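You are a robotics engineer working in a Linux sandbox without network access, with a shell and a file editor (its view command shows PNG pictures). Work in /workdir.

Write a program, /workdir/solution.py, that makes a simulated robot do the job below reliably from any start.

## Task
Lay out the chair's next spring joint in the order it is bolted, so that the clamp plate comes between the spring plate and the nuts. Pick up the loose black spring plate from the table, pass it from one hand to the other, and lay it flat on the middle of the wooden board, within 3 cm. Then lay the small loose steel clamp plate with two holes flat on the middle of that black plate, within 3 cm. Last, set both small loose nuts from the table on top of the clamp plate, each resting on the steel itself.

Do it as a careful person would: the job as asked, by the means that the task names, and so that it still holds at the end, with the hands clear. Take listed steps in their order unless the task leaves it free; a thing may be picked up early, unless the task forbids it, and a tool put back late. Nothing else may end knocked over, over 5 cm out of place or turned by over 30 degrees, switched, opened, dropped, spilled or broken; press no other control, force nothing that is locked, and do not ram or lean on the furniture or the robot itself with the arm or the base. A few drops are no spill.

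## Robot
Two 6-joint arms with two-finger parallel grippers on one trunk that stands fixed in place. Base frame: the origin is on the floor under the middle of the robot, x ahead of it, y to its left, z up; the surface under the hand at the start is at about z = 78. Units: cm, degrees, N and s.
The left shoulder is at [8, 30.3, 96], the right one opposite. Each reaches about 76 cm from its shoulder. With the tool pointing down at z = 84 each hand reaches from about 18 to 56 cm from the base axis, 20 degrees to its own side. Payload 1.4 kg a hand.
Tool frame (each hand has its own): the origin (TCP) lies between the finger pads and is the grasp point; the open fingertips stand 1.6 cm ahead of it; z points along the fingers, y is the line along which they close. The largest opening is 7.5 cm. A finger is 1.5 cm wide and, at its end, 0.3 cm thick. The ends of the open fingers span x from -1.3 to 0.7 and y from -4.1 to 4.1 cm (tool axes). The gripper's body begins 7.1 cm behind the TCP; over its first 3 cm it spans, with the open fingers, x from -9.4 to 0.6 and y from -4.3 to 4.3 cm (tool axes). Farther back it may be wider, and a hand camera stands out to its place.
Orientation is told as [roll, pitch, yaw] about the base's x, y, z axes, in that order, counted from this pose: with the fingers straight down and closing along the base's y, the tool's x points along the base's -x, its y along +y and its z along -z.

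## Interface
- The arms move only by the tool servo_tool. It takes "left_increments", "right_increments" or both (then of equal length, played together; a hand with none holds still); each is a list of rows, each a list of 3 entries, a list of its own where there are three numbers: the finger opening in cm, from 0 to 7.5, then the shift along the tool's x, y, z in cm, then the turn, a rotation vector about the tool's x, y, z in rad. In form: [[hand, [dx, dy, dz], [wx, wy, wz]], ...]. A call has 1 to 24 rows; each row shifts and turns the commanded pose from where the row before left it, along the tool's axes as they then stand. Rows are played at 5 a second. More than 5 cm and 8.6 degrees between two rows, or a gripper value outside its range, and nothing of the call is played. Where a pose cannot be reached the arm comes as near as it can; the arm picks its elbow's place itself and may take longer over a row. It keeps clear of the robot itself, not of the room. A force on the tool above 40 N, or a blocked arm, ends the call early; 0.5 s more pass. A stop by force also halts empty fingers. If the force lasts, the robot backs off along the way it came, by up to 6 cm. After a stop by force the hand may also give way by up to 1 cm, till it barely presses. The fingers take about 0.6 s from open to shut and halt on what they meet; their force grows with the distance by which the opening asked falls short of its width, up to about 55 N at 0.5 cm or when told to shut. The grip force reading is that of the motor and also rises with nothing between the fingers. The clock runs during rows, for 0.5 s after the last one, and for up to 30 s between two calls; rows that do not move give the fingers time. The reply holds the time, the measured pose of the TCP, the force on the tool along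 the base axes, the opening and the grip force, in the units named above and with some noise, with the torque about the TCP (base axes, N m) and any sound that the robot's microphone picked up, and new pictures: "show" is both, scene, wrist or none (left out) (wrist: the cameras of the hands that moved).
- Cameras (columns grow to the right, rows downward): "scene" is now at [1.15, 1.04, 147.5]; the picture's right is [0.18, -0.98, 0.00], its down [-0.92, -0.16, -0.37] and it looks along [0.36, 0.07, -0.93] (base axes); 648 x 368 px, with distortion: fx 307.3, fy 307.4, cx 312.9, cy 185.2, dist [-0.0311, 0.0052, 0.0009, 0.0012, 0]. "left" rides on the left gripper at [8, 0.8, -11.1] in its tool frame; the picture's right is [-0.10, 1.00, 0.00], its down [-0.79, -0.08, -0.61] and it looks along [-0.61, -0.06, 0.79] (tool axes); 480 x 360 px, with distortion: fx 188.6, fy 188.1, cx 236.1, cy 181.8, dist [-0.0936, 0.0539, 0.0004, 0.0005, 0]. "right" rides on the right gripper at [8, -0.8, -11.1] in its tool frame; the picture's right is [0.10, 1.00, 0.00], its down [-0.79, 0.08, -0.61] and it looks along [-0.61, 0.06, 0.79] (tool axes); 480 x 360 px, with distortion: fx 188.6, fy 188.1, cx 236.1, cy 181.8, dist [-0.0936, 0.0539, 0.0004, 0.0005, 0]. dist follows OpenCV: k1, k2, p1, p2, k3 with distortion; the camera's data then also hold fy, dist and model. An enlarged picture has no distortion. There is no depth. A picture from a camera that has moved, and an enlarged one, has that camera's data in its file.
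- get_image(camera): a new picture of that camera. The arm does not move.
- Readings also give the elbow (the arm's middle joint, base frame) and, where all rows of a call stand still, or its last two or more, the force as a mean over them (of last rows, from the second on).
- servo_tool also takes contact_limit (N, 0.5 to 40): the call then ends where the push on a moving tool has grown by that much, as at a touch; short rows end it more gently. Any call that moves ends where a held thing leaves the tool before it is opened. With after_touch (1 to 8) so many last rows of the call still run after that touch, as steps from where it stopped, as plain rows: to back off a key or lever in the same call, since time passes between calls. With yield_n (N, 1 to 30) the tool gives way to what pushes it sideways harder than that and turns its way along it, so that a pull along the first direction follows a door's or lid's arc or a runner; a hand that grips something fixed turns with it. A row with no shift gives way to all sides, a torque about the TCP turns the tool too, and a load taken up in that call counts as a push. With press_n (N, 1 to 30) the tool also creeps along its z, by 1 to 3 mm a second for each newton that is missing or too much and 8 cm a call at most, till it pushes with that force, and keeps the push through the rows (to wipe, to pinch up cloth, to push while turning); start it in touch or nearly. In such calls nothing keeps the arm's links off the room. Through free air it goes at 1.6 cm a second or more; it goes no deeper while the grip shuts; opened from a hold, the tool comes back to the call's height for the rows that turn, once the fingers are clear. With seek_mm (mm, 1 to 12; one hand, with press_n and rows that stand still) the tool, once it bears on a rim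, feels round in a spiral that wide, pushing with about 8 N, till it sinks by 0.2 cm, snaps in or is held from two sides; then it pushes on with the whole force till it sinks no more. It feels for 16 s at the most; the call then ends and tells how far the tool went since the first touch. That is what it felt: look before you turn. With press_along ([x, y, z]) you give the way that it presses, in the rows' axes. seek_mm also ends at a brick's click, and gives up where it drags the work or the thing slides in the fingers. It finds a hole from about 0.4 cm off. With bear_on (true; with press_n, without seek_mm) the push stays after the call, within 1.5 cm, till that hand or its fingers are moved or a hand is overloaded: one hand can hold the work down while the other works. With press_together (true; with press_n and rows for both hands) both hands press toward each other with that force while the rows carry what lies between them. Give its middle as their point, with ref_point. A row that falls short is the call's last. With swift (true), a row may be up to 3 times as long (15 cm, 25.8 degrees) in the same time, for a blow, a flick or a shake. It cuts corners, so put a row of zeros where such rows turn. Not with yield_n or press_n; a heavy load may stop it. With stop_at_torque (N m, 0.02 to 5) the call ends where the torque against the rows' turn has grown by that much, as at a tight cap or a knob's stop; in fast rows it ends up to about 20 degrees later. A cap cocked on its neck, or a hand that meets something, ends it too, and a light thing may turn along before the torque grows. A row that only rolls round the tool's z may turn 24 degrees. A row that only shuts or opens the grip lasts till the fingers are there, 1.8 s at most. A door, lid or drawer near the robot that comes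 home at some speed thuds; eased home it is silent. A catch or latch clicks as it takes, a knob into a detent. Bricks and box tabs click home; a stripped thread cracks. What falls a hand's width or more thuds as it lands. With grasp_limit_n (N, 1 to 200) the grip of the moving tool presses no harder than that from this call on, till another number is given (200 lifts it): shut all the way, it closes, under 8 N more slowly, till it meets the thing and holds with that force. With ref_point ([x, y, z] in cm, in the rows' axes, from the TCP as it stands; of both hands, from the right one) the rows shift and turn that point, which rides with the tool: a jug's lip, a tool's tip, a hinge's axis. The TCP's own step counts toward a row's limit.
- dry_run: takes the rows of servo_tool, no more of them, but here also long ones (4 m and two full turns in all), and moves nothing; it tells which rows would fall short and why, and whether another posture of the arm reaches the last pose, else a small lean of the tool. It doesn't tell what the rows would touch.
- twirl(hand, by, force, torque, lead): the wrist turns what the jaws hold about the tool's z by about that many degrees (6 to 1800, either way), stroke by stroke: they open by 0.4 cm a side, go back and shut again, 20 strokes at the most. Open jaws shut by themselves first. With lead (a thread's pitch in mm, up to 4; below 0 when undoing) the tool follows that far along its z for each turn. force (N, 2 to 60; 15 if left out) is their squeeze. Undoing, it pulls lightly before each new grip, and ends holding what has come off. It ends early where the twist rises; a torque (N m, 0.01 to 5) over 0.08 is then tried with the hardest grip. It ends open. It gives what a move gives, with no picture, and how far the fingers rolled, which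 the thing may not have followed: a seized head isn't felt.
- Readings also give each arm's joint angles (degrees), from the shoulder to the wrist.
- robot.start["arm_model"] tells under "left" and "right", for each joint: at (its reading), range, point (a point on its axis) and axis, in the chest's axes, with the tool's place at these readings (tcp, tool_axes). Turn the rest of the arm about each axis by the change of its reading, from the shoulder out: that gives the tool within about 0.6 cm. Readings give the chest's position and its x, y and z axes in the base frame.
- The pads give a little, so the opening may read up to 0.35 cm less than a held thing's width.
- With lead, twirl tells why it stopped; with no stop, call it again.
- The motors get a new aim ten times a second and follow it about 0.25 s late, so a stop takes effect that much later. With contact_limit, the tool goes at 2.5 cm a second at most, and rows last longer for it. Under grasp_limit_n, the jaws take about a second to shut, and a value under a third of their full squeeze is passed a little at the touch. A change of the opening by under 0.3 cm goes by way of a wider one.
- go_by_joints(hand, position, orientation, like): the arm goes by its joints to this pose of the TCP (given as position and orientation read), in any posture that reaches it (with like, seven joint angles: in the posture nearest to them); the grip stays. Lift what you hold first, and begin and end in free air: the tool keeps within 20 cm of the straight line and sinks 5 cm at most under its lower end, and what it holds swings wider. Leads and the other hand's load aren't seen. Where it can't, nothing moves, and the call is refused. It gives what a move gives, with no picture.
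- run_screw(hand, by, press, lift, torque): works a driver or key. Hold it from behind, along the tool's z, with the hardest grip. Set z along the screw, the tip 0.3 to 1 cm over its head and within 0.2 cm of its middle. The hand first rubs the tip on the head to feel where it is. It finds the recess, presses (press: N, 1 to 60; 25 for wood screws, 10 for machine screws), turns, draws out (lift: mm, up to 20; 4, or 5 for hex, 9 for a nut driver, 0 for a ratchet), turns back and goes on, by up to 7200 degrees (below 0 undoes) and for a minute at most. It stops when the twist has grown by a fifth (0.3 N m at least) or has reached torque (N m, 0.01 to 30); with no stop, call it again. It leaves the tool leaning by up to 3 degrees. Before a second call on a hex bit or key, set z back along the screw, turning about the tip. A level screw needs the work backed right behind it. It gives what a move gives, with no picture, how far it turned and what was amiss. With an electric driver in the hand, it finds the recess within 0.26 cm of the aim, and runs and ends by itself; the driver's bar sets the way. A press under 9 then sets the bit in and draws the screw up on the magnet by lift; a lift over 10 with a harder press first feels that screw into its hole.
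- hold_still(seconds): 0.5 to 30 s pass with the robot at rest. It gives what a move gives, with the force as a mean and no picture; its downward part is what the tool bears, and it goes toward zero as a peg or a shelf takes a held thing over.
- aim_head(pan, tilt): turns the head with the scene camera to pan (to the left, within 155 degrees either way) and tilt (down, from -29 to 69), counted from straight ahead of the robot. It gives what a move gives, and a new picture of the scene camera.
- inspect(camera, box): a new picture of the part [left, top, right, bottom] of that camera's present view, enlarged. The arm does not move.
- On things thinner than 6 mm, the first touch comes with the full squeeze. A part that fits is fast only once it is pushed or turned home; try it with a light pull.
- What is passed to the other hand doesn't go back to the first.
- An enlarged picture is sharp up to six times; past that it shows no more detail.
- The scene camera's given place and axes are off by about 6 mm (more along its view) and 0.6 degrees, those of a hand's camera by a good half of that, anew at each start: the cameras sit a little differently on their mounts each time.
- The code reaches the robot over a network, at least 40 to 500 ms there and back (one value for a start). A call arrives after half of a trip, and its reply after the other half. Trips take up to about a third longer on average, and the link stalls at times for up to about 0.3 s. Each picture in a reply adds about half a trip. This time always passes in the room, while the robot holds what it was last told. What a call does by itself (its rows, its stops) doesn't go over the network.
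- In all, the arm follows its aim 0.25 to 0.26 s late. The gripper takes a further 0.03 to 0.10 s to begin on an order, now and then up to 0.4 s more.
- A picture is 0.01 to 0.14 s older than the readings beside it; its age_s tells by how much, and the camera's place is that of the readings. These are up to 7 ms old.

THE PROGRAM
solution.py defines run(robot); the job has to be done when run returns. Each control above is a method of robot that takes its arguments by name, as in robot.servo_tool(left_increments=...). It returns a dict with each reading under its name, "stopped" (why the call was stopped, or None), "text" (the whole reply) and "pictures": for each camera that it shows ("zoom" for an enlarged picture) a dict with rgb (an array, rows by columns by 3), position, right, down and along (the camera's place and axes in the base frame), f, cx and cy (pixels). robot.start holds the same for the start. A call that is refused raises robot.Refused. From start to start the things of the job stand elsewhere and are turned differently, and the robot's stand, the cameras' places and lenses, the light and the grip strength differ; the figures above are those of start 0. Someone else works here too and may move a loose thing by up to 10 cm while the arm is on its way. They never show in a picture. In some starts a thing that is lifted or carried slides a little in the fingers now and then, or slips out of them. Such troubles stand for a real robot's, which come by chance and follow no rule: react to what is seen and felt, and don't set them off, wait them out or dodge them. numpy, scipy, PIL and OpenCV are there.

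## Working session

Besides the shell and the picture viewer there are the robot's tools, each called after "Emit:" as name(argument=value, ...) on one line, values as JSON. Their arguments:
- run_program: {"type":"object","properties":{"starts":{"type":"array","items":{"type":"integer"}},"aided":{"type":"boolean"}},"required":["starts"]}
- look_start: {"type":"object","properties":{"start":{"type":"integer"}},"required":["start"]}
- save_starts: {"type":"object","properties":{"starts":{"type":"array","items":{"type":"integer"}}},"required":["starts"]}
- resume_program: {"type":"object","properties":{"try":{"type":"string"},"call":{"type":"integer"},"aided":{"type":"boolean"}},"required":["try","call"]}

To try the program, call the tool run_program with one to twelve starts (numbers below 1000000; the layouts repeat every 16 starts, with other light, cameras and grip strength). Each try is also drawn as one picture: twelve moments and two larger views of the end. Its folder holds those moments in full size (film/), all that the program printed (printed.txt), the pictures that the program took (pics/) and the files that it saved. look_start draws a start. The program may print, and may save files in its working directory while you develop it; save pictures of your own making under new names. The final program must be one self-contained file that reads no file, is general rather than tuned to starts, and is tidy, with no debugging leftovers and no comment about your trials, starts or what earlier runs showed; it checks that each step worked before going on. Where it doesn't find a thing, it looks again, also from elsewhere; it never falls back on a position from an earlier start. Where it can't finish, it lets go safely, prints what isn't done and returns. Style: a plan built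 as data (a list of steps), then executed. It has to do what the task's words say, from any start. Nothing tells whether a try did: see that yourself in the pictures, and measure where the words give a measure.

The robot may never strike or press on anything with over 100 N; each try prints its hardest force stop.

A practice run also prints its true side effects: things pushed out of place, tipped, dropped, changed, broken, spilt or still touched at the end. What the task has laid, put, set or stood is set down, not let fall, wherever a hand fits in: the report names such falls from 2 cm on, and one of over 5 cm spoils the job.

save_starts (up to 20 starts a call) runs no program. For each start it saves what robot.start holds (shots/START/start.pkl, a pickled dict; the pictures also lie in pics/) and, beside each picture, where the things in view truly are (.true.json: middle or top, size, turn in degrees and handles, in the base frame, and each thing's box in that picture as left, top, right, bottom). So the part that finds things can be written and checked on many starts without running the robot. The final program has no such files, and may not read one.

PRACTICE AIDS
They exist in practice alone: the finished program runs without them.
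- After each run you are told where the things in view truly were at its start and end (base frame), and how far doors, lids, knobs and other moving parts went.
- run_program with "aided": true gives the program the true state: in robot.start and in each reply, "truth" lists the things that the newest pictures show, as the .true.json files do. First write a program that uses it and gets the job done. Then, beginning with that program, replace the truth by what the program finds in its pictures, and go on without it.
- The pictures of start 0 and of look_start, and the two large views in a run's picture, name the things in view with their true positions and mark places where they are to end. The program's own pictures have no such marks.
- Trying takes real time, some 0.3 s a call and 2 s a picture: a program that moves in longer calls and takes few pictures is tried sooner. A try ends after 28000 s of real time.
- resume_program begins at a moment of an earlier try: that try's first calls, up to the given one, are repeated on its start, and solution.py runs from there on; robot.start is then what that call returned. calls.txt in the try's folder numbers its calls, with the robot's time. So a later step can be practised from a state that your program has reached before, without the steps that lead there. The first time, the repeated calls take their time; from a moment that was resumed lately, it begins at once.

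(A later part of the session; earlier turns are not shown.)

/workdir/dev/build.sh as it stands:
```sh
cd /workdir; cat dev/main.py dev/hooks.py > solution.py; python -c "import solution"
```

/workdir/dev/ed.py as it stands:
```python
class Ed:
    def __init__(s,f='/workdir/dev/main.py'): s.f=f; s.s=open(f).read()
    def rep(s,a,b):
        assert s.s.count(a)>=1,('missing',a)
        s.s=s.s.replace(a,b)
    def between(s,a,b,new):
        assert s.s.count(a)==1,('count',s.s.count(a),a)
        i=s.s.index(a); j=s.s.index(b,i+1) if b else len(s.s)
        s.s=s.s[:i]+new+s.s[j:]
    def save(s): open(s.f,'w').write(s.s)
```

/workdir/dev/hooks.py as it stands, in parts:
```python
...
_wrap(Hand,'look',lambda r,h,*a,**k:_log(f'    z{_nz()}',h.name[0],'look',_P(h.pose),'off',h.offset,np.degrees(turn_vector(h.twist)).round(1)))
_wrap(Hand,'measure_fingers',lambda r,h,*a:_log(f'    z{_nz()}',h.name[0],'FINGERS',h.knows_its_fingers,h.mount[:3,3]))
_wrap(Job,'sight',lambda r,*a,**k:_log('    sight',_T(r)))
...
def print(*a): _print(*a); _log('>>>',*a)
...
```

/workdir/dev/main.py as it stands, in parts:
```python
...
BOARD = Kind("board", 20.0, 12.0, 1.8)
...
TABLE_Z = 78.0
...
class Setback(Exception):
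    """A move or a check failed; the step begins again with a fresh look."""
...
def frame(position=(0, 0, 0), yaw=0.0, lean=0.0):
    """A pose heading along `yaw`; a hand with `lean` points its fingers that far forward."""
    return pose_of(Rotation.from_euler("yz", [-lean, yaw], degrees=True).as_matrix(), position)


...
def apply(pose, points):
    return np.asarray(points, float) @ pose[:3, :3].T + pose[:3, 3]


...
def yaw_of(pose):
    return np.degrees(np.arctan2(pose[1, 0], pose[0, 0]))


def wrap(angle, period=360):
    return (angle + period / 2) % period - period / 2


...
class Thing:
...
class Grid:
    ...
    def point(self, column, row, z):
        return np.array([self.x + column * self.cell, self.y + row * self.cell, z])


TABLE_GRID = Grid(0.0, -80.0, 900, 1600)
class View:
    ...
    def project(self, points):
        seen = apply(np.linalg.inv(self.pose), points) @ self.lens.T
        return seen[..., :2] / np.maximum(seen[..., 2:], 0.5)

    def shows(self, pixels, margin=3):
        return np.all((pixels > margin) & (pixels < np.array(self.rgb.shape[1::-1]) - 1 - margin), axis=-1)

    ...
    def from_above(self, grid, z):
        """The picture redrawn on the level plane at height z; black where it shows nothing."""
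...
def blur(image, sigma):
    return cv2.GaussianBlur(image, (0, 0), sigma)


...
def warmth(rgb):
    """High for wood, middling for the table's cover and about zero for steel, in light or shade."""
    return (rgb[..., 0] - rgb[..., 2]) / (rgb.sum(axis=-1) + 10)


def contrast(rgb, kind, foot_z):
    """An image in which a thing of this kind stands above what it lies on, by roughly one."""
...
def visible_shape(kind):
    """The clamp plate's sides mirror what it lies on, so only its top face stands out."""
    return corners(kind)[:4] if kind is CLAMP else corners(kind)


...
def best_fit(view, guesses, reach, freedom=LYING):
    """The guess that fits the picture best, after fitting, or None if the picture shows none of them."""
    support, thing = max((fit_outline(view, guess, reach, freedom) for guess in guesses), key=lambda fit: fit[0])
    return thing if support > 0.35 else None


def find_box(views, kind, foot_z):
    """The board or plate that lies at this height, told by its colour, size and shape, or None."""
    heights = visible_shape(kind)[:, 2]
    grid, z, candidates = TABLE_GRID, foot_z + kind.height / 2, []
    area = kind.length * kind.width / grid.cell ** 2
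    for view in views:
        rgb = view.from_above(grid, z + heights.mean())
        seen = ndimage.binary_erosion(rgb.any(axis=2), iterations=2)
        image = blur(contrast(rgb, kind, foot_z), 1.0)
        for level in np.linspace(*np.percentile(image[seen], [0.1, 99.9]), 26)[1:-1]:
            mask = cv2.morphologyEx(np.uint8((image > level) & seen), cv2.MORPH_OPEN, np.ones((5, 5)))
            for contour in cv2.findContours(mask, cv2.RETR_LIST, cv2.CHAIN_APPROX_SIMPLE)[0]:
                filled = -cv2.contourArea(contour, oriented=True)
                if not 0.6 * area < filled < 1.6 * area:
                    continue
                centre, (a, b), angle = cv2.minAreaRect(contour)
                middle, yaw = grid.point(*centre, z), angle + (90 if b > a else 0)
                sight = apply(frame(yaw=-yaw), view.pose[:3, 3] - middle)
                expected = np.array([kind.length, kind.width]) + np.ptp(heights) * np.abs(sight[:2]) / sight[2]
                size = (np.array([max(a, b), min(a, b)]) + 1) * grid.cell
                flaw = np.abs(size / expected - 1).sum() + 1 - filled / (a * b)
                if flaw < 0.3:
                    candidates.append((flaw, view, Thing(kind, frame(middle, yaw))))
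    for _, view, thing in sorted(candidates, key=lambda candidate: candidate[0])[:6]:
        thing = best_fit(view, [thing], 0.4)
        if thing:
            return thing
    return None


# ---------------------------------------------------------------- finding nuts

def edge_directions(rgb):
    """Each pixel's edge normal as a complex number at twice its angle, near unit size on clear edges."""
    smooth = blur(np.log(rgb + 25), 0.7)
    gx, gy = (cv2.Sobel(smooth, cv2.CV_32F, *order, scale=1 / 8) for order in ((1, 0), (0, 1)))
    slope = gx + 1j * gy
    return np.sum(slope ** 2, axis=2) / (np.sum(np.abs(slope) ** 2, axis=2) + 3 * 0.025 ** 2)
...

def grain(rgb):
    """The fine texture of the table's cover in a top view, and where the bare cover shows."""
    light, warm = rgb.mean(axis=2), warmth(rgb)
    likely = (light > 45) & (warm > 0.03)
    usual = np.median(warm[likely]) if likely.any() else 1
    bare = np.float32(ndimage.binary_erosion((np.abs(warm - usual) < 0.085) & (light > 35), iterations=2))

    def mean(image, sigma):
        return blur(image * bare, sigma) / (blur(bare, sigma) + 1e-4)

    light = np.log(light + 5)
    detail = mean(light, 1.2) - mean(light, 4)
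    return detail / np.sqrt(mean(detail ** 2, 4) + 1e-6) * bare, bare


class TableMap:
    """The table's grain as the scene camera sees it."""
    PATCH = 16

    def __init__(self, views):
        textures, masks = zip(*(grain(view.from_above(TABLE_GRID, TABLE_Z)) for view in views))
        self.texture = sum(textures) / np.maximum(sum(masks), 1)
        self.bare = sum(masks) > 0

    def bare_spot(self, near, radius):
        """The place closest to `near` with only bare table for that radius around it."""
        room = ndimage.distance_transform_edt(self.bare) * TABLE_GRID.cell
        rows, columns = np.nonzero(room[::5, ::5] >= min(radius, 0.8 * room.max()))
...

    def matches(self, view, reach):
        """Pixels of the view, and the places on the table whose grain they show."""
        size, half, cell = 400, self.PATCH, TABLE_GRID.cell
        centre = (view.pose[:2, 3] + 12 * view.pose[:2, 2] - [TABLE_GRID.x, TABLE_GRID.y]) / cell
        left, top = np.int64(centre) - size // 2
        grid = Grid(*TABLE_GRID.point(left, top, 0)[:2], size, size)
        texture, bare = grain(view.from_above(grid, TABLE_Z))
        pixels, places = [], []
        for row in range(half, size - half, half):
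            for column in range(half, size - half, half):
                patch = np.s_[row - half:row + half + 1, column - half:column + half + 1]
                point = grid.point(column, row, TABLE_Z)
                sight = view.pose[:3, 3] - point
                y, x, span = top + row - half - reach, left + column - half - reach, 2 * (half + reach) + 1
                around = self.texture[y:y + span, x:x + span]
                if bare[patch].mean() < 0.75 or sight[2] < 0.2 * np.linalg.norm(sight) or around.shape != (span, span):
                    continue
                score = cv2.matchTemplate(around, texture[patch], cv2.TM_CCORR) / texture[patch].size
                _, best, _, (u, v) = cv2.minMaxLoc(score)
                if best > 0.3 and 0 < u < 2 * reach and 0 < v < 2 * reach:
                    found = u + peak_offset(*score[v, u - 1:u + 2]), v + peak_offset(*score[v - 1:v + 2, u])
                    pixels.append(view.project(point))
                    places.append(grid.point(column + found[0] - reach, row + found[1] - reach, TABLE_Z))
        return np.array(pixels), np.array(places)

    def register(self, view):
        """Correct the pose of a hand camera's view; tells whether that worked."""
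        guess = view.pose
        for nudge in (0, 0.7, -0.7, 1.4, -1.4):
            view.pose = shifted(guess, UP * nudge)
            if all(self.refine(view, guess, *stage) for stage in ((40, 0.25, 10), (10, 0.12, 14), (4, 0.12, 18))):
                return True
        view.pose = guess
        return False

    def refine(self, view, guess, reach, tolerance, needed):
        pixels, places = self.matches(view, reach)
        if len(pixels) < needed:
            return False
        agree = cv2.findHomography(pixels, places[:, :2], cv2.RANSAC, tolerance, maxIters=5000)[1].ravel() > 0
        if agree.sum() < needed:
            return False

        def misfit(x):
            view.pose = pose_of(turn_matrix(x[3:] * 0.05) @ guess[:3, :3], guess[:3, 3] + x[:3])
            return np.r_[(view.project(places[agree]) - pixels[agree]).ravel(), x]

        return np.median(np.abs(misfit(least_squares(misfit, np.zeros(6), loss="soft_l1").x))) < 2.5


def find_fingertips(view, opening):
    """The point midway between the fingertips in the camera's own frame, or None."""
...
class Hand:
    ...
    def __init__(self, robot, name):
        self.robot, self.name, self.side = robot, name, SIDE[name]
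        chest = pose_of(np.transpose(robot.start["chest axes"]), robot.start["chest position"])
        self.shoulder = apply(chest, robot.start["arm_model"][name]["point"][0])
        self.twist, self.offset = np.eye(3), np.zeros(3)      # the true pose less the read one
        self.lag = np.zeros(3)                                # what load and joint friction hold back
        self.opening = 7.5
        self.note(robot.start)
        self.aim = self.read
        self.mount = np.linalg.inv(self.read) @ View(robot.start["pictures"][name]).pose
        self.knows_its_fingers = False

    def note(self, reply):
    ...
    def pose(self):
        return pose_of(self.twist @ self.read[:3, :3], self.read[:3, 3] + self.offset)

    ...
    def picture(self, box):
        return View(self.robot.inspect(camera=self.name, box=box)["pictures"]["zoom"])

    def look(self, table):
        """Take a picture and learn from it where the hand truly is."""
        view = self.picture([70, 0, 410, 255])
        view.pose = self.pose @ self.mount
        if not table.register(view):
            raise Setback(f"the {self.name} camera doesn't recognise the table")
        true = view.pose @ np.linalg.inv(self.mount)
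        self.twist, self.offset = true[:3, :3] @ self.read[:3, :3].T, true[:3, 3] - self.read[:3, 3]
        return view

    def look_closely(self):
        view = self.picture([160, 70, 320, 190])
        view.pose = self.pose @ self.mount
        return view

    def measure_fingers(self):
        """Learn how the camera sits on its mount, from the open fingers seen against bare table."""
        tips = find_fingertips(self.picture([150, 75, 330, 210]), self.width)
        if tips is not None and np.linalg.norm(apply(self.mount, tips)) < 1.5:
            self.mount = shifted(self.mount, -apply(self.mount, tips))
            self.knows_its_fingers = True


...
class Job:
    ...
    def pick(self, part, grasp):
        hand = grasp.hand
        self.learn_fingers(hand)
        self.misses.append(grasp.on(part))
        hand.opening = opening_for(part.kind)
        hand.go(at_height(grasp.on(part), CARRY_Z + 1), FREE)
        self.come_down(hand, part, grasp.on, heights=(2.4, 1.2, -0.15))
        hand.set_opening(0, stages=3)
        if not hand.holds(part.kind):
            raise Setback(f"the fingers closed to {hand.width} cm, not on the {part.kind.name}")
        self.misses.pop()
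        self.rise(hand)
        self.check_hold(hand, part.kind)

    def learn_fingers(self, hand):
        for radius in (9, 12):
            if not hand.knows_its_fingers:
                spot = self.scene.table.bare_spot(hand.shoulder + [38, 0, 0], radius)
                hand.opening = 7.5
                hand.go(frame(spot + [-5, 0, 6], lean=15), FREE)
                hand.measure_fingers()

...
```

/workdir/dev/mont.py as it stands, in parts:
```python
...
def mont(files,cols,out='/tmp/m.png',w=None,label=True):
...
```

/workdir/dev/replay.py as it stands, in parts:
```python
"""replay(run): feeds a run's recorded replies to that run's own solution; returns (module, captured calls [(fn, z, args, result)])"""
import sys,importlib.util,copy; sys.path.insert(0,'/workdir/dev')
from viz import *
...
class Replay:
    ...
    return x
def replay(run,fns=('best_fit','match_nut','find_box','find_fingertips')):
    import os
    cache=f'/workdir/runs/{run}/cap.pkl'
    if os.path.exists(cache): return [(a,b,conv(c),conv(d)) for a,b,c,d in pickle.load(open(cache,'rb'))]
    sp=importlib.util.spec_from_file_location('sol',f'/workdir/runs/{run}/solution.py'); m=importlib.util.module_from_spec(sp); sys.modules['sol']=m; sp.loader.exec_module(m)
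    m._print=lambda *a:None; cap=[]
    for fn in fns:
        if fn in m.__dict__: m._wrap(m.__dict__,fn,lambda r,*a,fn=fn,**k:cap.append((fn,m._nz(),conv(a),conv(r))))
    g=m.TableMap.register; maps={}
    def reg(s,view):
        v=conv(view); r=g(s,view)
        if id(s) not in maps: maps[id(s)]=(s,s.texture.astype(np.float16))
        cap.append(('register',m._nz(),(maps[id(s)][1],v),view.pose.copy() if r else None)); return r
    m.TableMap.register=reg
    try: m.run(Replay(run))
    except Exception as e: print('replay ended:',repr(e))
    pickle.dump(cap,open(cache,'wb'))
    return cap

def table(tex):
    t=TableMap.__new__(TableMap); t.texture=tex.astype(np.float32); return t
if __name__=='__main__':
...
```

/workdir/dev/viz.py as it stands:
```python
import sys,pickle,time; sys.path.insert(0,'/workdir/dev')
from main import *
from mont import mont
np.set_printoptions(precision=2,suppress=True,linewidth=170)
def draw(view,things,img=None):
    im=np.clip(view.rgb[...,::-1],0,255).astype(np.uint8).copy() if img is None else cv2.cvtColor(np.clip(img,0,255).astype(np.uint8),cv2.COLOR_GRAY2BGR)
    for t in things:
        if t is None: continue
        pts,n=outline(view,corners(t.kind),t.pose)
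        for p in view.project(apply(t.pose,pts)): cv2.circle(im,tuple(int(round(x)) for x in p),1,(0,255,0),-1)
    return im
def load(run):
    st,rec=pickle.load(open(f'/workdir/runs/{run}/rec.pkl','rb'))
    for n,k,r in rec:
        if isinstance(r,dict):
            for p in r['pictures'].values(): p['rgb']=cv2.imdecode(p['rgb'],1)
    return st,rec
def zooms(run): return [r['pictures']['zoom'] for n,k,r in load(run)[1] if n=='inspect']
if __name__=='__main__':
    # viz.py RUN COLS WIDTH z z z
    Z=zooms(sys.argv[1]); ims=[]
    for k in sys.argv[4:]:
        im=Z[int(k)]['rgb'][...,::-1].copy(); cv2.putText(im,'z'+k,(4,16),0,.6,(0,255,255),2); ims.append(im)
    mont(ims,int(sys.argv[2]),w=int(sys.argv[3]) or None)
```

View /tmp/m.png

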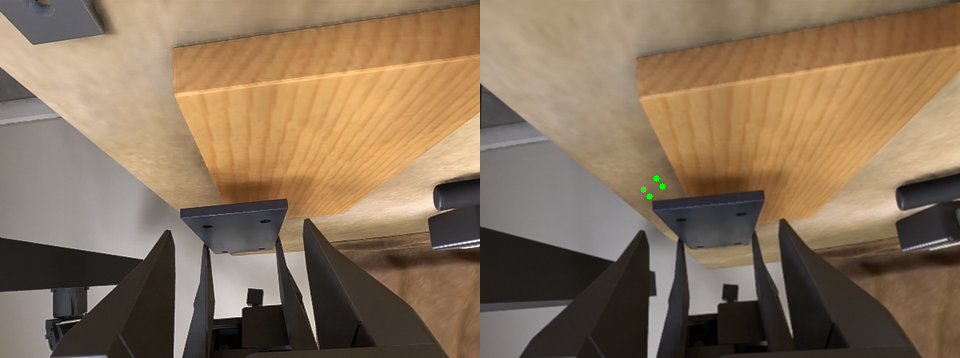

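```bash
cd /workdir && python - <<'E'
import sys; sys.path.insert(0,'dev')
from ed import Ed
e=Ed(); rep,between=e.rep,e.between
between('def find_box(','# ---------------------------------------------------------------- finding nuts','''def find_box(views, kind, foot_z):
    """The board or plate that lies at this height, told by its colour, size and shape, or None."""
    heights = visible_shape(kind)[:, 2]
    grid, z, candidates = TABLE_GRID, foot_z + kind.height / 2, []
    area = kind.length * kind.width / grid.cell ** 2
    bridge = np.ones([int(0.55 * kind.width / grid.cell) | 1] * 2)      # spans the steel that may lie on it
    for view in views:
        rgb = view.from_above(grid, z + heights.mean())
        seen = ndimage.binary_erosion(rgb.any(axis=2), iterations=2)
        image = blur(contrast(rgb, kind, foot_z), 1.0)
        levels = np.linspace(*np.percentile(image[seen], [0.1, 99.9]), 26)
        image[~seen] = levels[0]
        steel = ndimage.binary_dilation(warmth(rgb) < 0.06, iterations=3)
        image = np.where(steel, cv2.morphologyEx(image, cv2.MORPH_CLOSE, bridge), image)
        for level in levels[1:-1]:
            mask = cv2.morphologyEx(np.uint8(image > level), cv2.MORPH_OPEN, np.ones((5, 5)))
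            for contour in cv2.findContours(mask, cv2.RETR_LIST, cv2.CHAIN_APPROX_SIMPLE)[0]:
                filled = -cv2.contourArea(contour, oriented=True)
                if not 0.5 * area < filled < 1.6 * area:
                    continue
                hull = cv2.contourArea(cv2.convexHull(contour))
                centre, (a, b), angle = cv2.minAreaRect(contour)
                middle, yaw = grid.point(*centre, z), angle + (90 if b > a else 0)
                sight = apply(frame(yaw=-yaw), view.pose[:3, 3] - middle)
                expected = np.array([kind.length, kind.width]) + np.ptp(heights) * np.abs(sight[:2]) / sight[2]
                size = (np.array([max(a, b), min(a, b)]) + 1) * grid.cell
                flaw = np.abs(size / expected - 1).sum() + (1 - hull / (a * b)) + 0.3 * (1 - filled / hull)
                if flaw < 0.3:
                    candidates.append((flaw, view, Thing(kind, frame(middle, yaw))))
    for _, view, thing in sorted(candidates, key=lambda candidate: candidate[0])[:6]:
        thing = best_fit(view, [thing], 0.4)
        if thing:
            return thing
    return None


''')
rep('''def grain(rgb):
    """The fine texture of the table's cover in a top view, and where the bare cover shows."""''','''def grain(rgb, expected=True):
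    """The fine texture of the table's cover in a top view, and where the bare cover shows."""''')
rep('''    likely = (light > 45) & (warm > 0.03)
    usual = np.median(warm[likely]) if''','''    likely = (light > 45) & (warm > 0.03) & expected
    usual = np.percentile(warm[likely], 35) if''')
rep('''        left, top = np.int64(centre) - size // 2
''','''        left, top = np.clip(np.int64(centre) - size // 2, 0, [TABLE_GRID.columns - size, TABLE_GRID.rows - size])
''')
rep("grain(view.from_above(grid, TABLE_Z))\n","grain(view.from_above(grid, TABLE_Z), self.bare[top:top + size, left:left + size])\n")
between('''        if not table.register(view):''','    def look_closely','''        if table.register(view):
            true = view.pose @ np.linalg.inv(self.mount)
            self.twist, self.offset = true[:3, :3] @ self.read[:3, :3].T, true[:3, 3] - self.read[:3, 3]
            self.last_fix = self.position
        elif np.linalg.norm(self.position - self.last_fix) > 7:
            raise Setback(f"the {self.name} camera doesn't recognise the table")
        return view

''')
rep('''        self.lag = np.zeros(3)                                # what''','''        self.last_fix = np.zeros(3)                           # where these were learnt; they hold nearby
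        self.lag = np.zeros(3)                                # what''')
e.save()
e=Ed('dev/replay.py'); e.rep("t.texture=tex.astype(np.float32);","t.texture=tex.astype(np.float32); t.bare=t.texture!=0;"); e.save()
E
cat > dev/regress.py <<'E'
"""regress.py FN RUN... : re-run captured calls with current main.py, print differences"""
import sys; sys.path.insert(0,'/workdir/dev')
from replay import *
def T(t): return None if t is None else (t.middle.round(2).tolist(),round(wrap(yaw_of(t.pose),180),1))
def one(run):
    out=[];n=0
    for fn,z,a,r in replay(run):
        if fn!=sys.argv[1]: continue
        n+=1
        if fn=='register':
            v=a[1]; ok=table(a[0]).register(v)
            if ok!=(r is not None) or not ok or np.abs(v.pose-r)[:3,3].max()>0.08: out.append(f'{run} z{z} was {r is not None} now {ok} {r is not None and (v.pose-r)[:3,3]}')
        else:
            new=getattr(main,fn)(*a)
            if (new is None)!=(r is None) or new and np.linalg.norm(new.middle-r.middle)>0.12: out.append(f'{run} z{z} {(new or r).kind.name} was {T(r)} now {T(new)}')
    return out+[f'{run}: {n}']
from multiprocessing import Pool
for o in Pool(2).map(one,[r.split('/')[-1] for r in sys.argv[2:]]): print('\n'.join(o))
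E
time python dev/regress.py register runs/009_start*; time python dev/regress.py find_box runs/009_start* runs/008_start*
```

```text
009_start1: 9
009_start2 z11 was True now True [-1.21 -1.01  0.34]
009_start2: 9
009_start4 z13 was False now True False
009_start4: 6
009_start5: 9
009_start6 z12 was False now True False
009_start6: 6
009_start7: 25
009_start1 z18 board was None now ([40.63, 3.58, 78.9], np.float64(89.4))
009_start1 z23 board was None now ([40.67, 3.72, 78.9], np.float64(89.3))
009_start1 z32 board was None now ([40.59, 3.41, 78.9], np.float64(89.4))
009_start1: 19
009_start2 z19 board was None now ([49.59, 4.49, 78.9], np.float64(-89.7))
009_start2 z24 board was None now ([49.6, 4.45, 78.9], np.float64(-89.8))
009_start2 z30 board was None now ([49.68, 4.46, 78.9], np.float64(-89.8))
009_start2: 19
009_start4 z16 board was None now ([49.84, 4.55, 78.9], np.float64(-89.9))
009_start4 z16 spring plate was None now ([46.54, 2.32, 78.3], np.float64(89.4))
009_start4 z22 board was None now ([49.87, 4.53, 78.9], np.float64(89.9))
009_start4 z28 board was None now ([49.88, 4.57, 78.9], np.float64(-90.0))
009_start4: 17
009_start5 z19 board was None now ([44.81, 9.63, 78.9], np.float64(-89.9))
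009_start5 z24 board was None now ([44.66, 9.59, 78.9], np.float64(-89.9))
009_start5 z32 board was None now ([45.02, 9.71, 78.9], np.float64(89.9))
009_start5: 19
009_start6 z15 board was None now ([39.97, 4.2, 78.9], np.float64(-90.0))
009_start6 z21 board was None now ([40.01, 4.22, 78.9], np.float64(-90.0))
009_start6 z28 board was None now ([39.96, 4.17, 78.9], np.float64(-89.9))
009_start6: 16
009_start7: 26
008_start0 z42 clamp plate was None now ([39.18, 7.88, 80.6], np.float64(-86.6))
008_start0 z64 clamp plate was None now ([38.86, 7.68, 80.6], np.float64(-87.6))
008_start0: 31
008_start3 z25 clamp plate was ([36.93, 20.81, 78.2], np.float64(-89.1)) now None
008_start3: 31
real	0m7.382s
user	0m10.188s
sys	0m0.795s

real	0m31.448s
user	0m59.545s
sys	0m1.669s
```

```bash
cd /workdir && grep "look" runs/009_start2/log.txt | sed 's/  */ /g'; cat > /tmp/t3.py <<'E'
import sys; sys.path.insert(0,'/workdir/dev')
from replay import *
ims=[]
for fn,z,a,r in replay('009_start2'):
    if fn=='register' and z==11:
        t=table(a[0]); v=a[1]; g=v.pose.copy(); t.register(v); p2=v.pose
        for p in (g,r,p2):
            v.pose=p; px,pl=t.matches(v,10); print(p[:3,3],len(px), np.median(np.abs(v.project(pl)-px)))
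            im=draw(v,[]); [cv2.circle(im,tuple(int(x) for x in p),3,(0,255,0),-1) for p in px]; ims.append(im)
mont(ims,3)
E
python /tmp/t3.py
```

```text
 z7 r look [ 45.47 -35.57 83.16][ 0.4 -39.7 1.1] off [-0.27 0.94 -0.17] [ 0.5 -0.2 1.8]
 z8 r look [ 46.17 -36.02 81.14][ 0. -40.3 0.6] off [-0.23 0.99 -0.12] [ 0.5 -0.2 1.9]
 z9 r look [ 46.03 -36.4 79.18][ 0. -40.2 0.1] off [-0.2 1.01 -0.11] [ 0.5 -0.1 1.9]
 z11 r look [44.78 1.38 82.49][ 0.8 -39.3 88.4] off [-0.2 0.24 -0.21] [0.4 0.2 1.2]
 z12 l look [44.91 12.32 85.99][ -2.1 -39.9 -88.7] off [-0.3 0.95 -0.35] [0.6 2.3 0.9]
 z13 l look [45.08 8.61 83.55][ 0.4 -44.6 -90.9] off [-0.2 1.08 -0.45] [0.9 2.3 1. ]
 z14 l look [44.76 7.35 82.84][ 0.3 -45.2 -90.5] off [-0.21 1.18 -0.46] [1. 2.3 0.9]
 z15 l look [47.3 8.27 81.3 ][ -1.6 -42.1 -58.6] off [-0.26 1.32 -0.82] [1.3 2.5 0.7]
 z16 l look [47.6 7.59 81.53][ -0.7 -43. -59.2] off [-0.24 1.32 -0.77] [1.3 2.4 0.8]
[ 45.32 -12.46  87.71] 12 5.291199868238152
[ 45.16 -13.23  87.63] 23 0.11468878992898013
[ 43.95 -14.24  87.97] 27 0.8962678753666538
```

View /tmp/m.png

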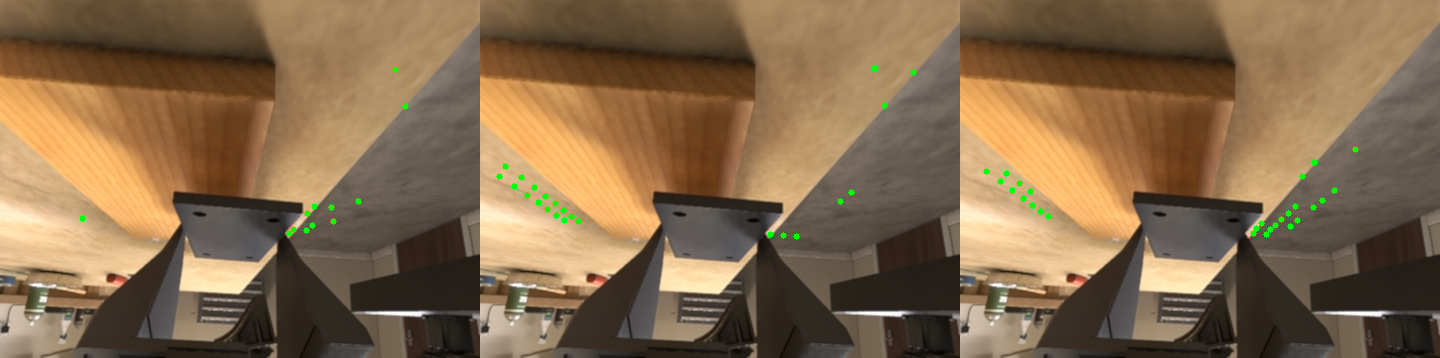

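```bash
cd /workdir && python - <<'E'
import sys; sys.path.insert(0,'dev')
from ed import Ed
e=Ed(); rep,between=e.rep,e.between
between('def grain(','    def mean(image','''def usual_warmth(rgb):
    """The colour of the table's cover, given a picture that shows little else."""
    return np.median(warmth(rgb)[rgb.mean(axis=2) >= np.median(rgb)])


def grain(rgb, usual):
    """The fine texture of the table's cover in a top view, and where the bare cover shows."""
    light = rgb.mean(axis=2)
    bare = np.float32(ndimage.binary_erosion((np.abs(warmth(rgb) - usual) < 0.085) & (light > 35), iterations=2))

''')
rep('''        textures, masks = zip(*(grain(view.from_above(TABLE_GRID, TABLE_Z)) for view in views))''','''        usual = np.median([usual_warmth(view.rgb) for view in views])
        textures, masks = zip(*(grain(view.from_above(TABLE_GRID, TABLE_Z), usual) for view in views))''')
rep("def matches(self, view, reach):","def matches(self, view, usual, reach):")
rep("left, top = np.clip(np.int64(centre) - size // 2, 0, [TABLE_GRID.columns - size, TABLE_GRID.rows - size])","left, top = np.int64(centre) - size // 2")
rep("self.bare[top:top + size, left:left + size])","usual)")
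rep("def register(self, view):","def register(self, view, usual):")
rep("self.refine(view, guess, *stage) for stage in ((40, 0.25, 10), (10, 0.12, 14), (4, 0.12, 18))","self.refine(view, usual, guess, *stage) for stage in self.STAGES")
rep("    PATCH = 16\n","    PATCH = 16\n    STAGES = (40, 0.25, 10), (10, 0.12, 14), (4, 0.12, 18)      # search radius, tolerance, matches needed\n")
rep("def refine(self, view, guess, reach","def refine(self, view, usual, guess, reach")
rep("self.matches(view, reach)","self.matches(view, usual, reach)")
rep("table.register(view):","table.register(view, self.table_warmth):")
between('    def measure_fingers','        if tips is not None','''    def calibrate(self):
        """With the open fingers over bare table, learn the table's colour and how the camera sits on its mount."""
        view = self.picture([150, 75, 330, 210])
        self.table_warmth = usual_warmth(view.rgb)
        tips = find_fingertips(view, self.width)
''')
rep("        self.knows_its_fingers = False\n","        self.table_warmth, self.calibrated = None, False\n")
rep("knows_its_fingers","calibrated"); rep("hand.measure_fingers()","hand.calibrate()"); rep("learn_fingers","calibrate")
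rep('''    bridge = np.ones([int(0.55 * kind.width / grid.cell) | 1] * 2)      # spans the steel that may lie on it
''','''    load = 0.55 * kind.width if kind is BOARD or foot_z > TABLE_Z else 0      # how wide a part may lie across it
''')
rep("cv2.MORPH_CLOSE, bridge)","cv2.MORPH_CLOSE, np.ones([int(load / grid.cell) | 1] * 2))")
e.save()
e=Ed('dev/hooks.py'); e.rep("measure_fingers","calibrate"); e.rep("h.knows_its_fingers","h.calibrated,round(float(h.table_warmth),3)"); e.save()
e=Ed('dev/replay.py'); e.rep("def reg(s,view):","def reg(s,view,*a):"); e.rep("r=g(s,view)","r=g(s,view,*a)"); e.rep("(maps[id(s)][1],v),","(maps[id(s)][1],v)+a,"); e.save()
e=Ed('dev/regress.py'); e.rep("register(v)","register(v,*a[2:])"); e.save()
E
cat > /tmp/t3.py <<'E'
import sys; sys.path.insert(0,'/workdir/dev')
from replay import *
for run in ['009_start%d'%k for k in (1,2,4,5,6,7)]+['008_start0','008_start3']:
  st,rec=pickle.load(open(f'runs/{run}/rec.pkl','rb')); cams=[k['camera'] for n,k,r in rec if n=='inspect']; W={}; out=[]
  for fn,z,a,r in replay(run):
    if fn=='find_fingertips': W[cams[z]]=usual_warmth(a[0].rgb)
    if fn=='register':
        t=table(a[0]); v=a[1]; ok=t.register(v,W[cams[z]])
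        px,pl=t.matches(v,W[cams[z]],4)
        d=np.abs(v.pose-r)[:3,3].max() if r is not None else 0
        out.append(f"{'' if ok else 'FAIL'}{len(px)}/{np.median(np.abs(v.project(pl)-px)):.2f}"+(f'(z{z} d{d:.2f})' if d>.05 else ''))
  print(run,[round(float(x),2) for x in W.values()],*out)
E
python /tmp/t3.py
```

```text
009_start1 [0.18, 0.13] 222/0.08 195/0.08 130/0.08 48/0.11 64/0.07 52/0.09 50/0.10 66/0.12 62/0.07
009_start2 [0.17, 0.18] 221/0.09 205/0.11 158/0.13 37/0.12 53/0.08 39/0.09 41/0.07 72/0.10 64/0.08
009_start4 [0.12, 0.12] 217/0.07 207/0.07 155/0.09 34/0.09 45/0.05 39/0.08
009_start5 [0.17, 0.14] 213/0.08 205/0.10 177/0.12 35/0.09 66/0.09 44/0.07 33/0.07 68/0.11 69/0.10
009_start6 [0.14, 0.11] 181/0.07 172/0.11 131/0.10 36/0.08 70/0.12 45/0.07
009_start7 [0.16, 0.11] 165/0.11 157/0.15 146/0.14 51/0.11 70/0.15 41/0.07 40/0.09 53/0.09 27/0.15 27/0.10 81/0.11 93/0.14 76/0.12 76/0.08 74/0.10 204/0.06 173/0.07 150/0.06 72/0.10 69/0.09 185/0.07 163/0.08 145/0.09 70/0.08 66/0.08
008_start0 [0.16, 0.12] 205/0.09 184/0.11 140/0.14 83/0.11 94/0.15 69/0.12 68/0.10 65/0.10 71/0.12 61/0.09 65/0.09 64/0.12 101/0.12 89/0.10 178/0.11 159/0.12 149/0.13 101/0.14 96/0.08 172/0.11 152/0.13 131/0.11 115/0.11 109/0.11
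008_start3 [0.14, 0.1] 217/0.08 196/0.08 162/0.10 100/0.07 109/0.11 73/0.13 71/0.11 59/0.12 39/0.08 37/0.10 42/0.06 123/0.11 128/0.15 119/0.16 78/0.08 79/0.09 216/0.08 197/0.08 181/0.09 79/0.06 78/0.09 238/0.08 222/0.08 189/0.10 80/0.07 75/0.07
```

```bash
cd /workdir && grep -n "usual_warmth\|< 2.5$" dev/main.py && python - <<'E'
import sys; sys.path.insert(0,'dev')
from ed import Ed
e=Ed(); e.rep('loss="soft_l1").x))) < 2.5','loss="soft_l1").x))) < 4 * tolerance'); e.save()
E
python /tmp/t3.py | grep -c FAIL; sh dev/build.sh
```

```text
419:def usual_warmth(rgb):
443:        usual = np.median([usual_warmth(view.rgb) for view in views])
502:        return np.median(np.abs(misfit(least_squares(misfit, np.zeros(6), loss="soft_l1").x))) < 2.5
633:        self.table_warmth = usual_warmth(view.rgb)
0
```

Emit:
run_program(starts=[1,2,4,5,6,8], aided=true)

```text
start 1: the program ran to its end; ended at 202 s after 131 calls; force stops 0; side effects: none; picture: runs/010_start1/film.png
truly, at the start (base frame, cm): new spring plate middle [35.7, -25.7, 78.3], turned 0.0 degrees; backing board top [40.0, 4.0, 79.8], turned -90.0 degrees; loose clamp plate middle [33.5, 21.0, 78.2], turned 0.0 degrees; swivel rocker chair middle [75.0, 29.1, 106.3], turned -114.0 degrees; release button of the drill battery middle [67.0, -12.1, 80.7], slid to -0.0 (shut 0.0, open 0.2); combination spanner middle [67.0, -9.2, 78.3], turned -172.0 degrees; drill battery middle [66.4, -16.9, 80.8], turned 87.0 degrees
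truly, at the end (base frame, cm): new spring plate middle [40.1, 4.0, 80.1], turned 120.0 degrees; backing board top [40.0, 4.0, 79.8], turned -90.0 degrees; loose clamp plate middle [40.4, 3.7, 80.6], turned 31.0 degrees; upper rear outer nut middle [39.6, 4.8, 81.1], turned -119.0 degrees; upper rear inner nut middle [40.6, 2.9, 81.1], turned -120.0 degrees; combination spanner middle [59.5, 65.0, 78.3], turned -78.0 degrees
truly, parts that move: release button of the drill battery slides from 0 (shut) to 2 (open) mm: -0 at the start, -0 to -0 on the way, -0 at the end; drill trigger slides from 0 (shut) to 8 (open) mm: -0 at the start, -0 to -0 on the way, -0 at the end; drill direction switch slides from -4 (shut) to 4 (open) mm: -3.5 at the start, -3.5 to -3.5 on the way, -3.5 at the end; drill chuck turns from 0 (shut) to 360 (open) degrees: -0 at the start, -0 to -0 on the way, -0 at the end
pass the spring plate over and lay it on the board
lay the clamp plate on the spring plate
set the first nut on the clamp plate
set the second nut on the clamp plate

start 2: the program ran to its end; ended at 137 s after 109 calls; force stops 0; side effects: none; picture: runs/010_start2/film.png
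truly, at the start (base frame, cm): new spring plate middle [48.1, -37.3, 78.3], turned 0.0 degrees; backing board top [50.0, 4.0, 79.8], turned -90.0 degrees; loose clamp plate middle [43.0, 18.0, 78.2], turned 0.0 degrees
truly, at the end (base frame, cm): new spring plate middle [55.8, -0.6, 80.1], turned 138.0 degrees; backing board top [55.7, -0.3, 79.8], turned -87.0 degrees; loose clamp plate middle [57.2, 0.2, 80.6], turned 64.0 degrees; upper rear outer nut middle [50.0, 24.0, 78.3], turned -90.0 degrees; upper rear inner nut middle [55.0, 19.0, 78.3], turned -90.0 degrees
truly, parts that move: drill trigger slides from 0 (shut) to 8 (open) mm: -0 at the start, -0 to -0 on the way, -0 at the end; release button of the drill battery slides from 0 (shut) to 2 (open) mm: -0 at the start, -0 to -0 on the way, -0 at the end; drill direction switch slides from -4 (shut) to 4 (open) mm: -3.5 at the start, -3.5 to -3.5 on the way, -3.5 at the end; drill chuck turns from 0 (shut) to 360 (open) degrees: -0 at the start, -0 to -0 on the way, -0 at the end
pass the spring plate over and lay it on the board
lay the clamp plate on the spring plate
  setback: the left camera doesn't recognise the table
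not done: lay the clamp plate on the spring plate
not done: set the first nut on the clamp plate
not done: set the second nut on the clamp plate

start 4: the program ran to its end; ended at 184 s after 142 calls; force stops 0; side effects: none; picture: runs/010_start4/film.png
truly, at the start (base frame, cm): new spring plate middle [46.5, -32.1, 78.3], turned 0.0 degrees; backing board top [50.0, 4.0, 79.8], turned -90.0 degrees; loose clamp plate middle [41.1, 17.9, 78.2], turned 0.0 degrees
truly, at the end (base frame, cm): new spring plate middle [50.2, 3.9, 80.1], turned 120.0 degrees; backing board top [50.0, 4.0, 79.8], turned -90.0 degrees; loose clamp plate middle [50.5, 3.2, 80.6], turned 50.0 degrees; upper rear outer nut middle [49.4, 3.9, 81.1], turned -100.0 degrees; upper rear inner nut middle [51.2, 2.4, 81.1], turned -160.0 degrees
truly, parts that move: release button of the drill battery slides from 0 (shut) to 2 (open) mm: -0 at the start, -0 to -0 on the way, -0 at the end; drill chuck turns from 0 (shut) to 360 (open) degrees: -0 at the start, -0 to -0 on the way, -0 at the end; drill trigger slides from 0 (shut) to 8 (open) mm: -0 at the start, -0 to -0 on the way, -0 at the end; drill direction switch slides from -4 (shut) to 4 (open) mm: -3.5 at the start, -3.5 to -3.5 on the way, -3.5 at the end
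pass the spring plate over and lay it on the board
lay the clamp plate on the spring plate
set the first nut on the clamp plate
set the second nut on the clamp plate

start 5: the program ran to its end; ended at 192 s after 136 calls; force stops 0; side effects: none; picture: runs/010_start5/film.png
truly, at the start (base frame, cm): new spring plate middle [42.5, -28.9, 78.3], turned 0.0 degrees; backing board top [45.0, 9.0, 79.8], turned -90.0 degrees; loose clamp plate middle [36.6, 21.5, 78.2], turned 0.0 degrees
truly, at the end (base frame, cm): new spring plate middle [45.3, 8.7, 80.1], turned 120.0 degrees; backing board top [45.0, 9.0, 79.8], turned -90.0 degrees; loose clamp plate middle [45.5, 8.5, 80.6], turned 45.0 degrees; upper rear outer nut middle [44.6, 9.4, 81.1], turned -105.0 degrees; upper rear inner nut middle [46.3, 7.9, 81.1], turned -106.0 degrees
truly, parts that move: release button of the drill battery slides from 0 (shut) to 2 (open) mm: -0 at the start, -0 to -0 on the way, -0 at the end; drill trigger slides from 0 (shut) to 8 (open) mm: -0 at the start, -0 to -0 on the way, -0 at the end; drill direction switch slides from -4 (shut) to 4 (open) mm: -3.5 at the start, -3.5 to -3.5 on the way, -3.5 at the end; drill chuck turns from 0 (shut) to 360 (open) degrees: -0 at the start, -0 to -0 on the way, -0 at the end
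pass the spring plate over and lay it on the board
lay the clamp plate on the spring plate
set the first nut on the clamp plate
set the second nut on the clamp plate

start 6: the program ran to its end; ended at 184 s after 130 calls; force stops 0; side effects: none; picture: runs/010_start6/film.png
truly, at the start (base frame, cm): new spring plate middle [37.7, -17.8, 78.3], turned 0.0 degrees; backing board top [40.0, 4.0, 79.8], turned -90.0 degrees; loose clamp plate middle [32.2, 21.9, 78.2], turned 0.0 degrees; swivel rocker chair middle [75.0, 29.1, 106.3], turned -114.0 degrees; combination spanner middle [67.0, -9.2, 78.3], turned -172.0 degrees; release button of the drill battery middle [67.0, -12.1, 80.7], slid to -0.0 (shut 0.0, open 0.2); drill battery middle [66.4, -16.9, 80.8], turned 87.0 degrees
truly, at the end (base frame, cm): new spring plate middle [40.6, 3.7, 80.1], turned 104.0 degrees; backing board top [40.0, 4.0, 79.8], turned -90.0 degrees; loose clamp plate middle [40.8, 3.4, 80.6], turned 44.0 degrees; upper rear outer nut middle [40.2, 4.0, 81.1], turned -106.0 degrees; upper rear inner nut middle [41.9, 2.1, 81.1], turned -106.0 degrees; combination spanner middle [59.5, 65.0, 78.3], turned -78.0 degrees
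truly, parts that move: release button of the drill battery slides from 0 (shut) to 2 (open) mm: -0 at the start, -0 to -0 on the way, -0 at the end; drill trigger slides from 0 (shut) to 8 (open) mm: -0 at the start, -0 to -0 on the way, -0 at the end; drill direction switch slides from -4 (shut) to 4 (open) mm: -3.5 at the start, -3.5 to -3.5 on the way, -3.5 at the end; drill chuck turns from 0 (shut) to 360 (open) degrees: -0 at the start, -0 to -0 on the way, -0 at the end
pass the spring plate over and lay it on the board
lay the clamp plate on the spring plate
set the first nut on the clamp plate
set the second nut on the clamp plate

start 8: the program ran to its end; ended at 182 s after 150 calls; force stops 0; side effects: none; picture: runs/010_start8/film.png
truly, at the start (base frame, cm): new spring plate middle [38.4, -23.5, 78.3], turned 0.0 degrees; backing board top [40.0, 4.0, 79.8], turned -90.0 degrees; loose clamp plate middle [32.8, 21.8, 78.2], turned 0.0 degrees
truly, at the end (base frame, cm): new spring plate middle [40.1, 4.0, 80.1], turned 104.0 degrees; backing board top [40.0, 4.0, 79.8], turned -90.0 degrees; loose clamp plate middle [40.3, 3.6, 80.6], turned 30.0 degrees; upper rear outer nut middle [40.4, 3.0, 81.1], turned -120.0 degrees; upper rear inner nut middle [39.5, 4.9, 81.1], turned -120.0 degrees; combination spanner middle [59.5, 65.0, 78.3], turned -78.0 degrees
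truly, parts that move: drill direction switch slides from -4 (shut) to 4 (open) mm: -3.5 at the start, -3.5 to -3.5 on the way, -3.5 at the end; release button of the drill battery slides from 0 (shut) to 2 (open) mm: -0 at the start, -0 to -0 on the way, -0 at the end; drill chuck turns from 0 (shut) to 360 (open) degrees: -0 at the start, -0 to -0 on the way, -0 at the end; drill trigger slides from 0 (shut) to 8 (open) mm: -0 at the start, -0 to -0 on the way, -0 at the end
pass the spring plate over and lay it on the board
lay the clamp plate on the spring plate
set the first nut on the clamp plate
  setback: the nut is not where it was
set the first nut on the clamp plate
set the second nut on the clamp plate
```

```bash
cd /workdir; cp dev/main.py dev/main_v010.py; grep -n '!!\|dry ' runs/010_start*/log.txt | cut -c1-200; grep "SURVEY\|GRASP\|>>>" runs/010_start2/log.txt | sed 's/  */ /g' | cut -c1-170; grep -B8 -A3 "recognise" runs/010_start2/log.txt | sed 's/  */ /g' | cut -c1-170; python - <<'E'
import sys; sys.path.insert(0,'/workdir/dev')
from replay import *
c=replay('010_start2')
zs=[z for fn,z,a,r in c if fn=='register' and r is None]; print(zs)
Z=zooms('010_start2'); z=zs[-1]
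mont([Z[k]['rgb'][...,::-1] for k in (zs[0],z,z+2,z+4)],2,w=640)
E
```

```text
SURVEY z4 0.89 board[49.59 4.49 78.9 ][ 0. -0. 90.2] spring plate[ 47.81 -36.37 78.3 ][ -0. -0. 179.9] clamp plate[42.46 18.32 78.2 ][ 0. 0. 90.2] nut[49.38 24.28 78.28][
>>> pass the spring plate over and lay it on the board
 GRASP right 180 40 2.0
 GRASP left 210 44 3.744049955322105
SURVEY z20 0.89 board[55.27 0.32 78.9 ][ 0. -0. 93.4] None clamp plate[42.44 18.38 78.2 ][ 0. 0. 90.2] nut[49.41 24.31 78.28][ 0. 0. 35.] nut[54.37 19.41 78.28][ 0. 0. 30
 GRASP left 225 44 3.744049955322105
SURVEY z27 0.89 board[55.26 0.34 78.9 ][ 0. -0. 93.3] spring plate[55.3 -0.04 80.1 ][ 0. -0. 138.3] clamp plate[42.46 18.36 78.2 ][ 0. 0. 90.] nut[49.41 24.31 78.28][ 0. 
>>> lay the clamp plate on the spring plate
 GRASP left 180 40 0.05
 GRASP left 195 40 0.05
>>> setback: the left camera doesn't recognise the table
SURVEY z36 0.89 board[55.26 0.35 78.9 ][ 0. -0. 93.3] spring plate[55.3 -0.12 80.1 ][ 0. -0. 139.] None nut[49.38 24.28 78.28][ 0. 0. 30.] nut[54.37 19.41 78.28][ 0. 0. 3
SURVEY z43 0.89 board[55.25 0.32 78.9 ][ 0. -0. 93.3] spring plate[55.24 -0.15 80.1 ][ 0. -0. 138.9] None nut[49.32 24.25 78.28][ 0. 0. 30.] nut[54.28 19.34 78.28][ 0. 0.
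SURVEY z50 0.89 board[55.36 0.34 78.9 ][ 0. 0. 93.2] spring plate[55.37 -0.08 80.1 ][ 0. -0. 138.8] None nut[49.47 24.34 78.28][ 0. 0. 35.] nut[54.41 19.44 78.28][ 0. 0. 
>>> not done: lay the clamp plate on the spring plate
>>> not done: set the first nut on the clamp plate
>>> not done: set the second nut on the clamp plate
 sight clamp plate[42.56 18.93 78.2 ][-0. 0. 90.3]
 #73 t98.7 l go [42.56 18.98 78.87][ 0. -40. -89.7] err [-0.08 -0.02 -0.08] lag [-0.03 0.12 -0.32] F [-2.2, -0.1, 1.1] w 3.93 mx 50.2
 #74 t100.2 l go [42.56 18.98 77.85][ 0. -40. -89.7] err [-0.24 0.08 0.15] lag [ 0.22 0.04 -0.47] F [-3.4, -0.3, 3.5] w 3.95 mx 50.3
 #75 l GRIP 0 w 2.26 N 55.2 [42.4 19.07 78.02][ 0. -40.2 -89.7]
 #76 t103.4 l go [42.4 19.07 82.9 ][ 0. -40.2 -89.7] err [-0.42 0.02 -0.67] lag [ 0.42 -0.02 0.67] F [0.2, 0.0, -2.5] w 2.26 mx 50.3
 GRASP left 195 40 0.05
 #78 t107.4 l go [55.26 -0.02 82.6 ][ -0. -40. -26.7] err [-0.02 0.27 0.24] lag [ 0.02 -0.27 -0.24] F [-5.2, 3.6, -0.5] w 2.26 mx 50.8
 truth ing p[55.8, -0.5, 80.1]137/0 amp p[56.8, 0.7, 82.1]64/2
>>> setback: the left camera doesn't recognise the table
 #80 t109.5 l go [55.24 0.26 80.4 ][ -0.2 -40.4 -26.6] err [ 0.44 -0.35 0.93] lag [-0.43 0.08 -1.17] F [0.0, -0.6, 3.0] w 2.26 mx 50.9
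 #81 l GRIP 3.46 w 3.43 N 0.0 [55.72 -0.09 81.3 ][ -0.3 -41.4 -26.5]
 #82 t112.1 l go [55.72 -0.09 82.9 ][ -0.3 -41.4 -26.5] err [-0.34 0.35 -1.38] lag [ 0.34 -0.35 1.2 ] F [-0.4, 0.2, -2.1] w 3.43 mx 51.2
[31]
```

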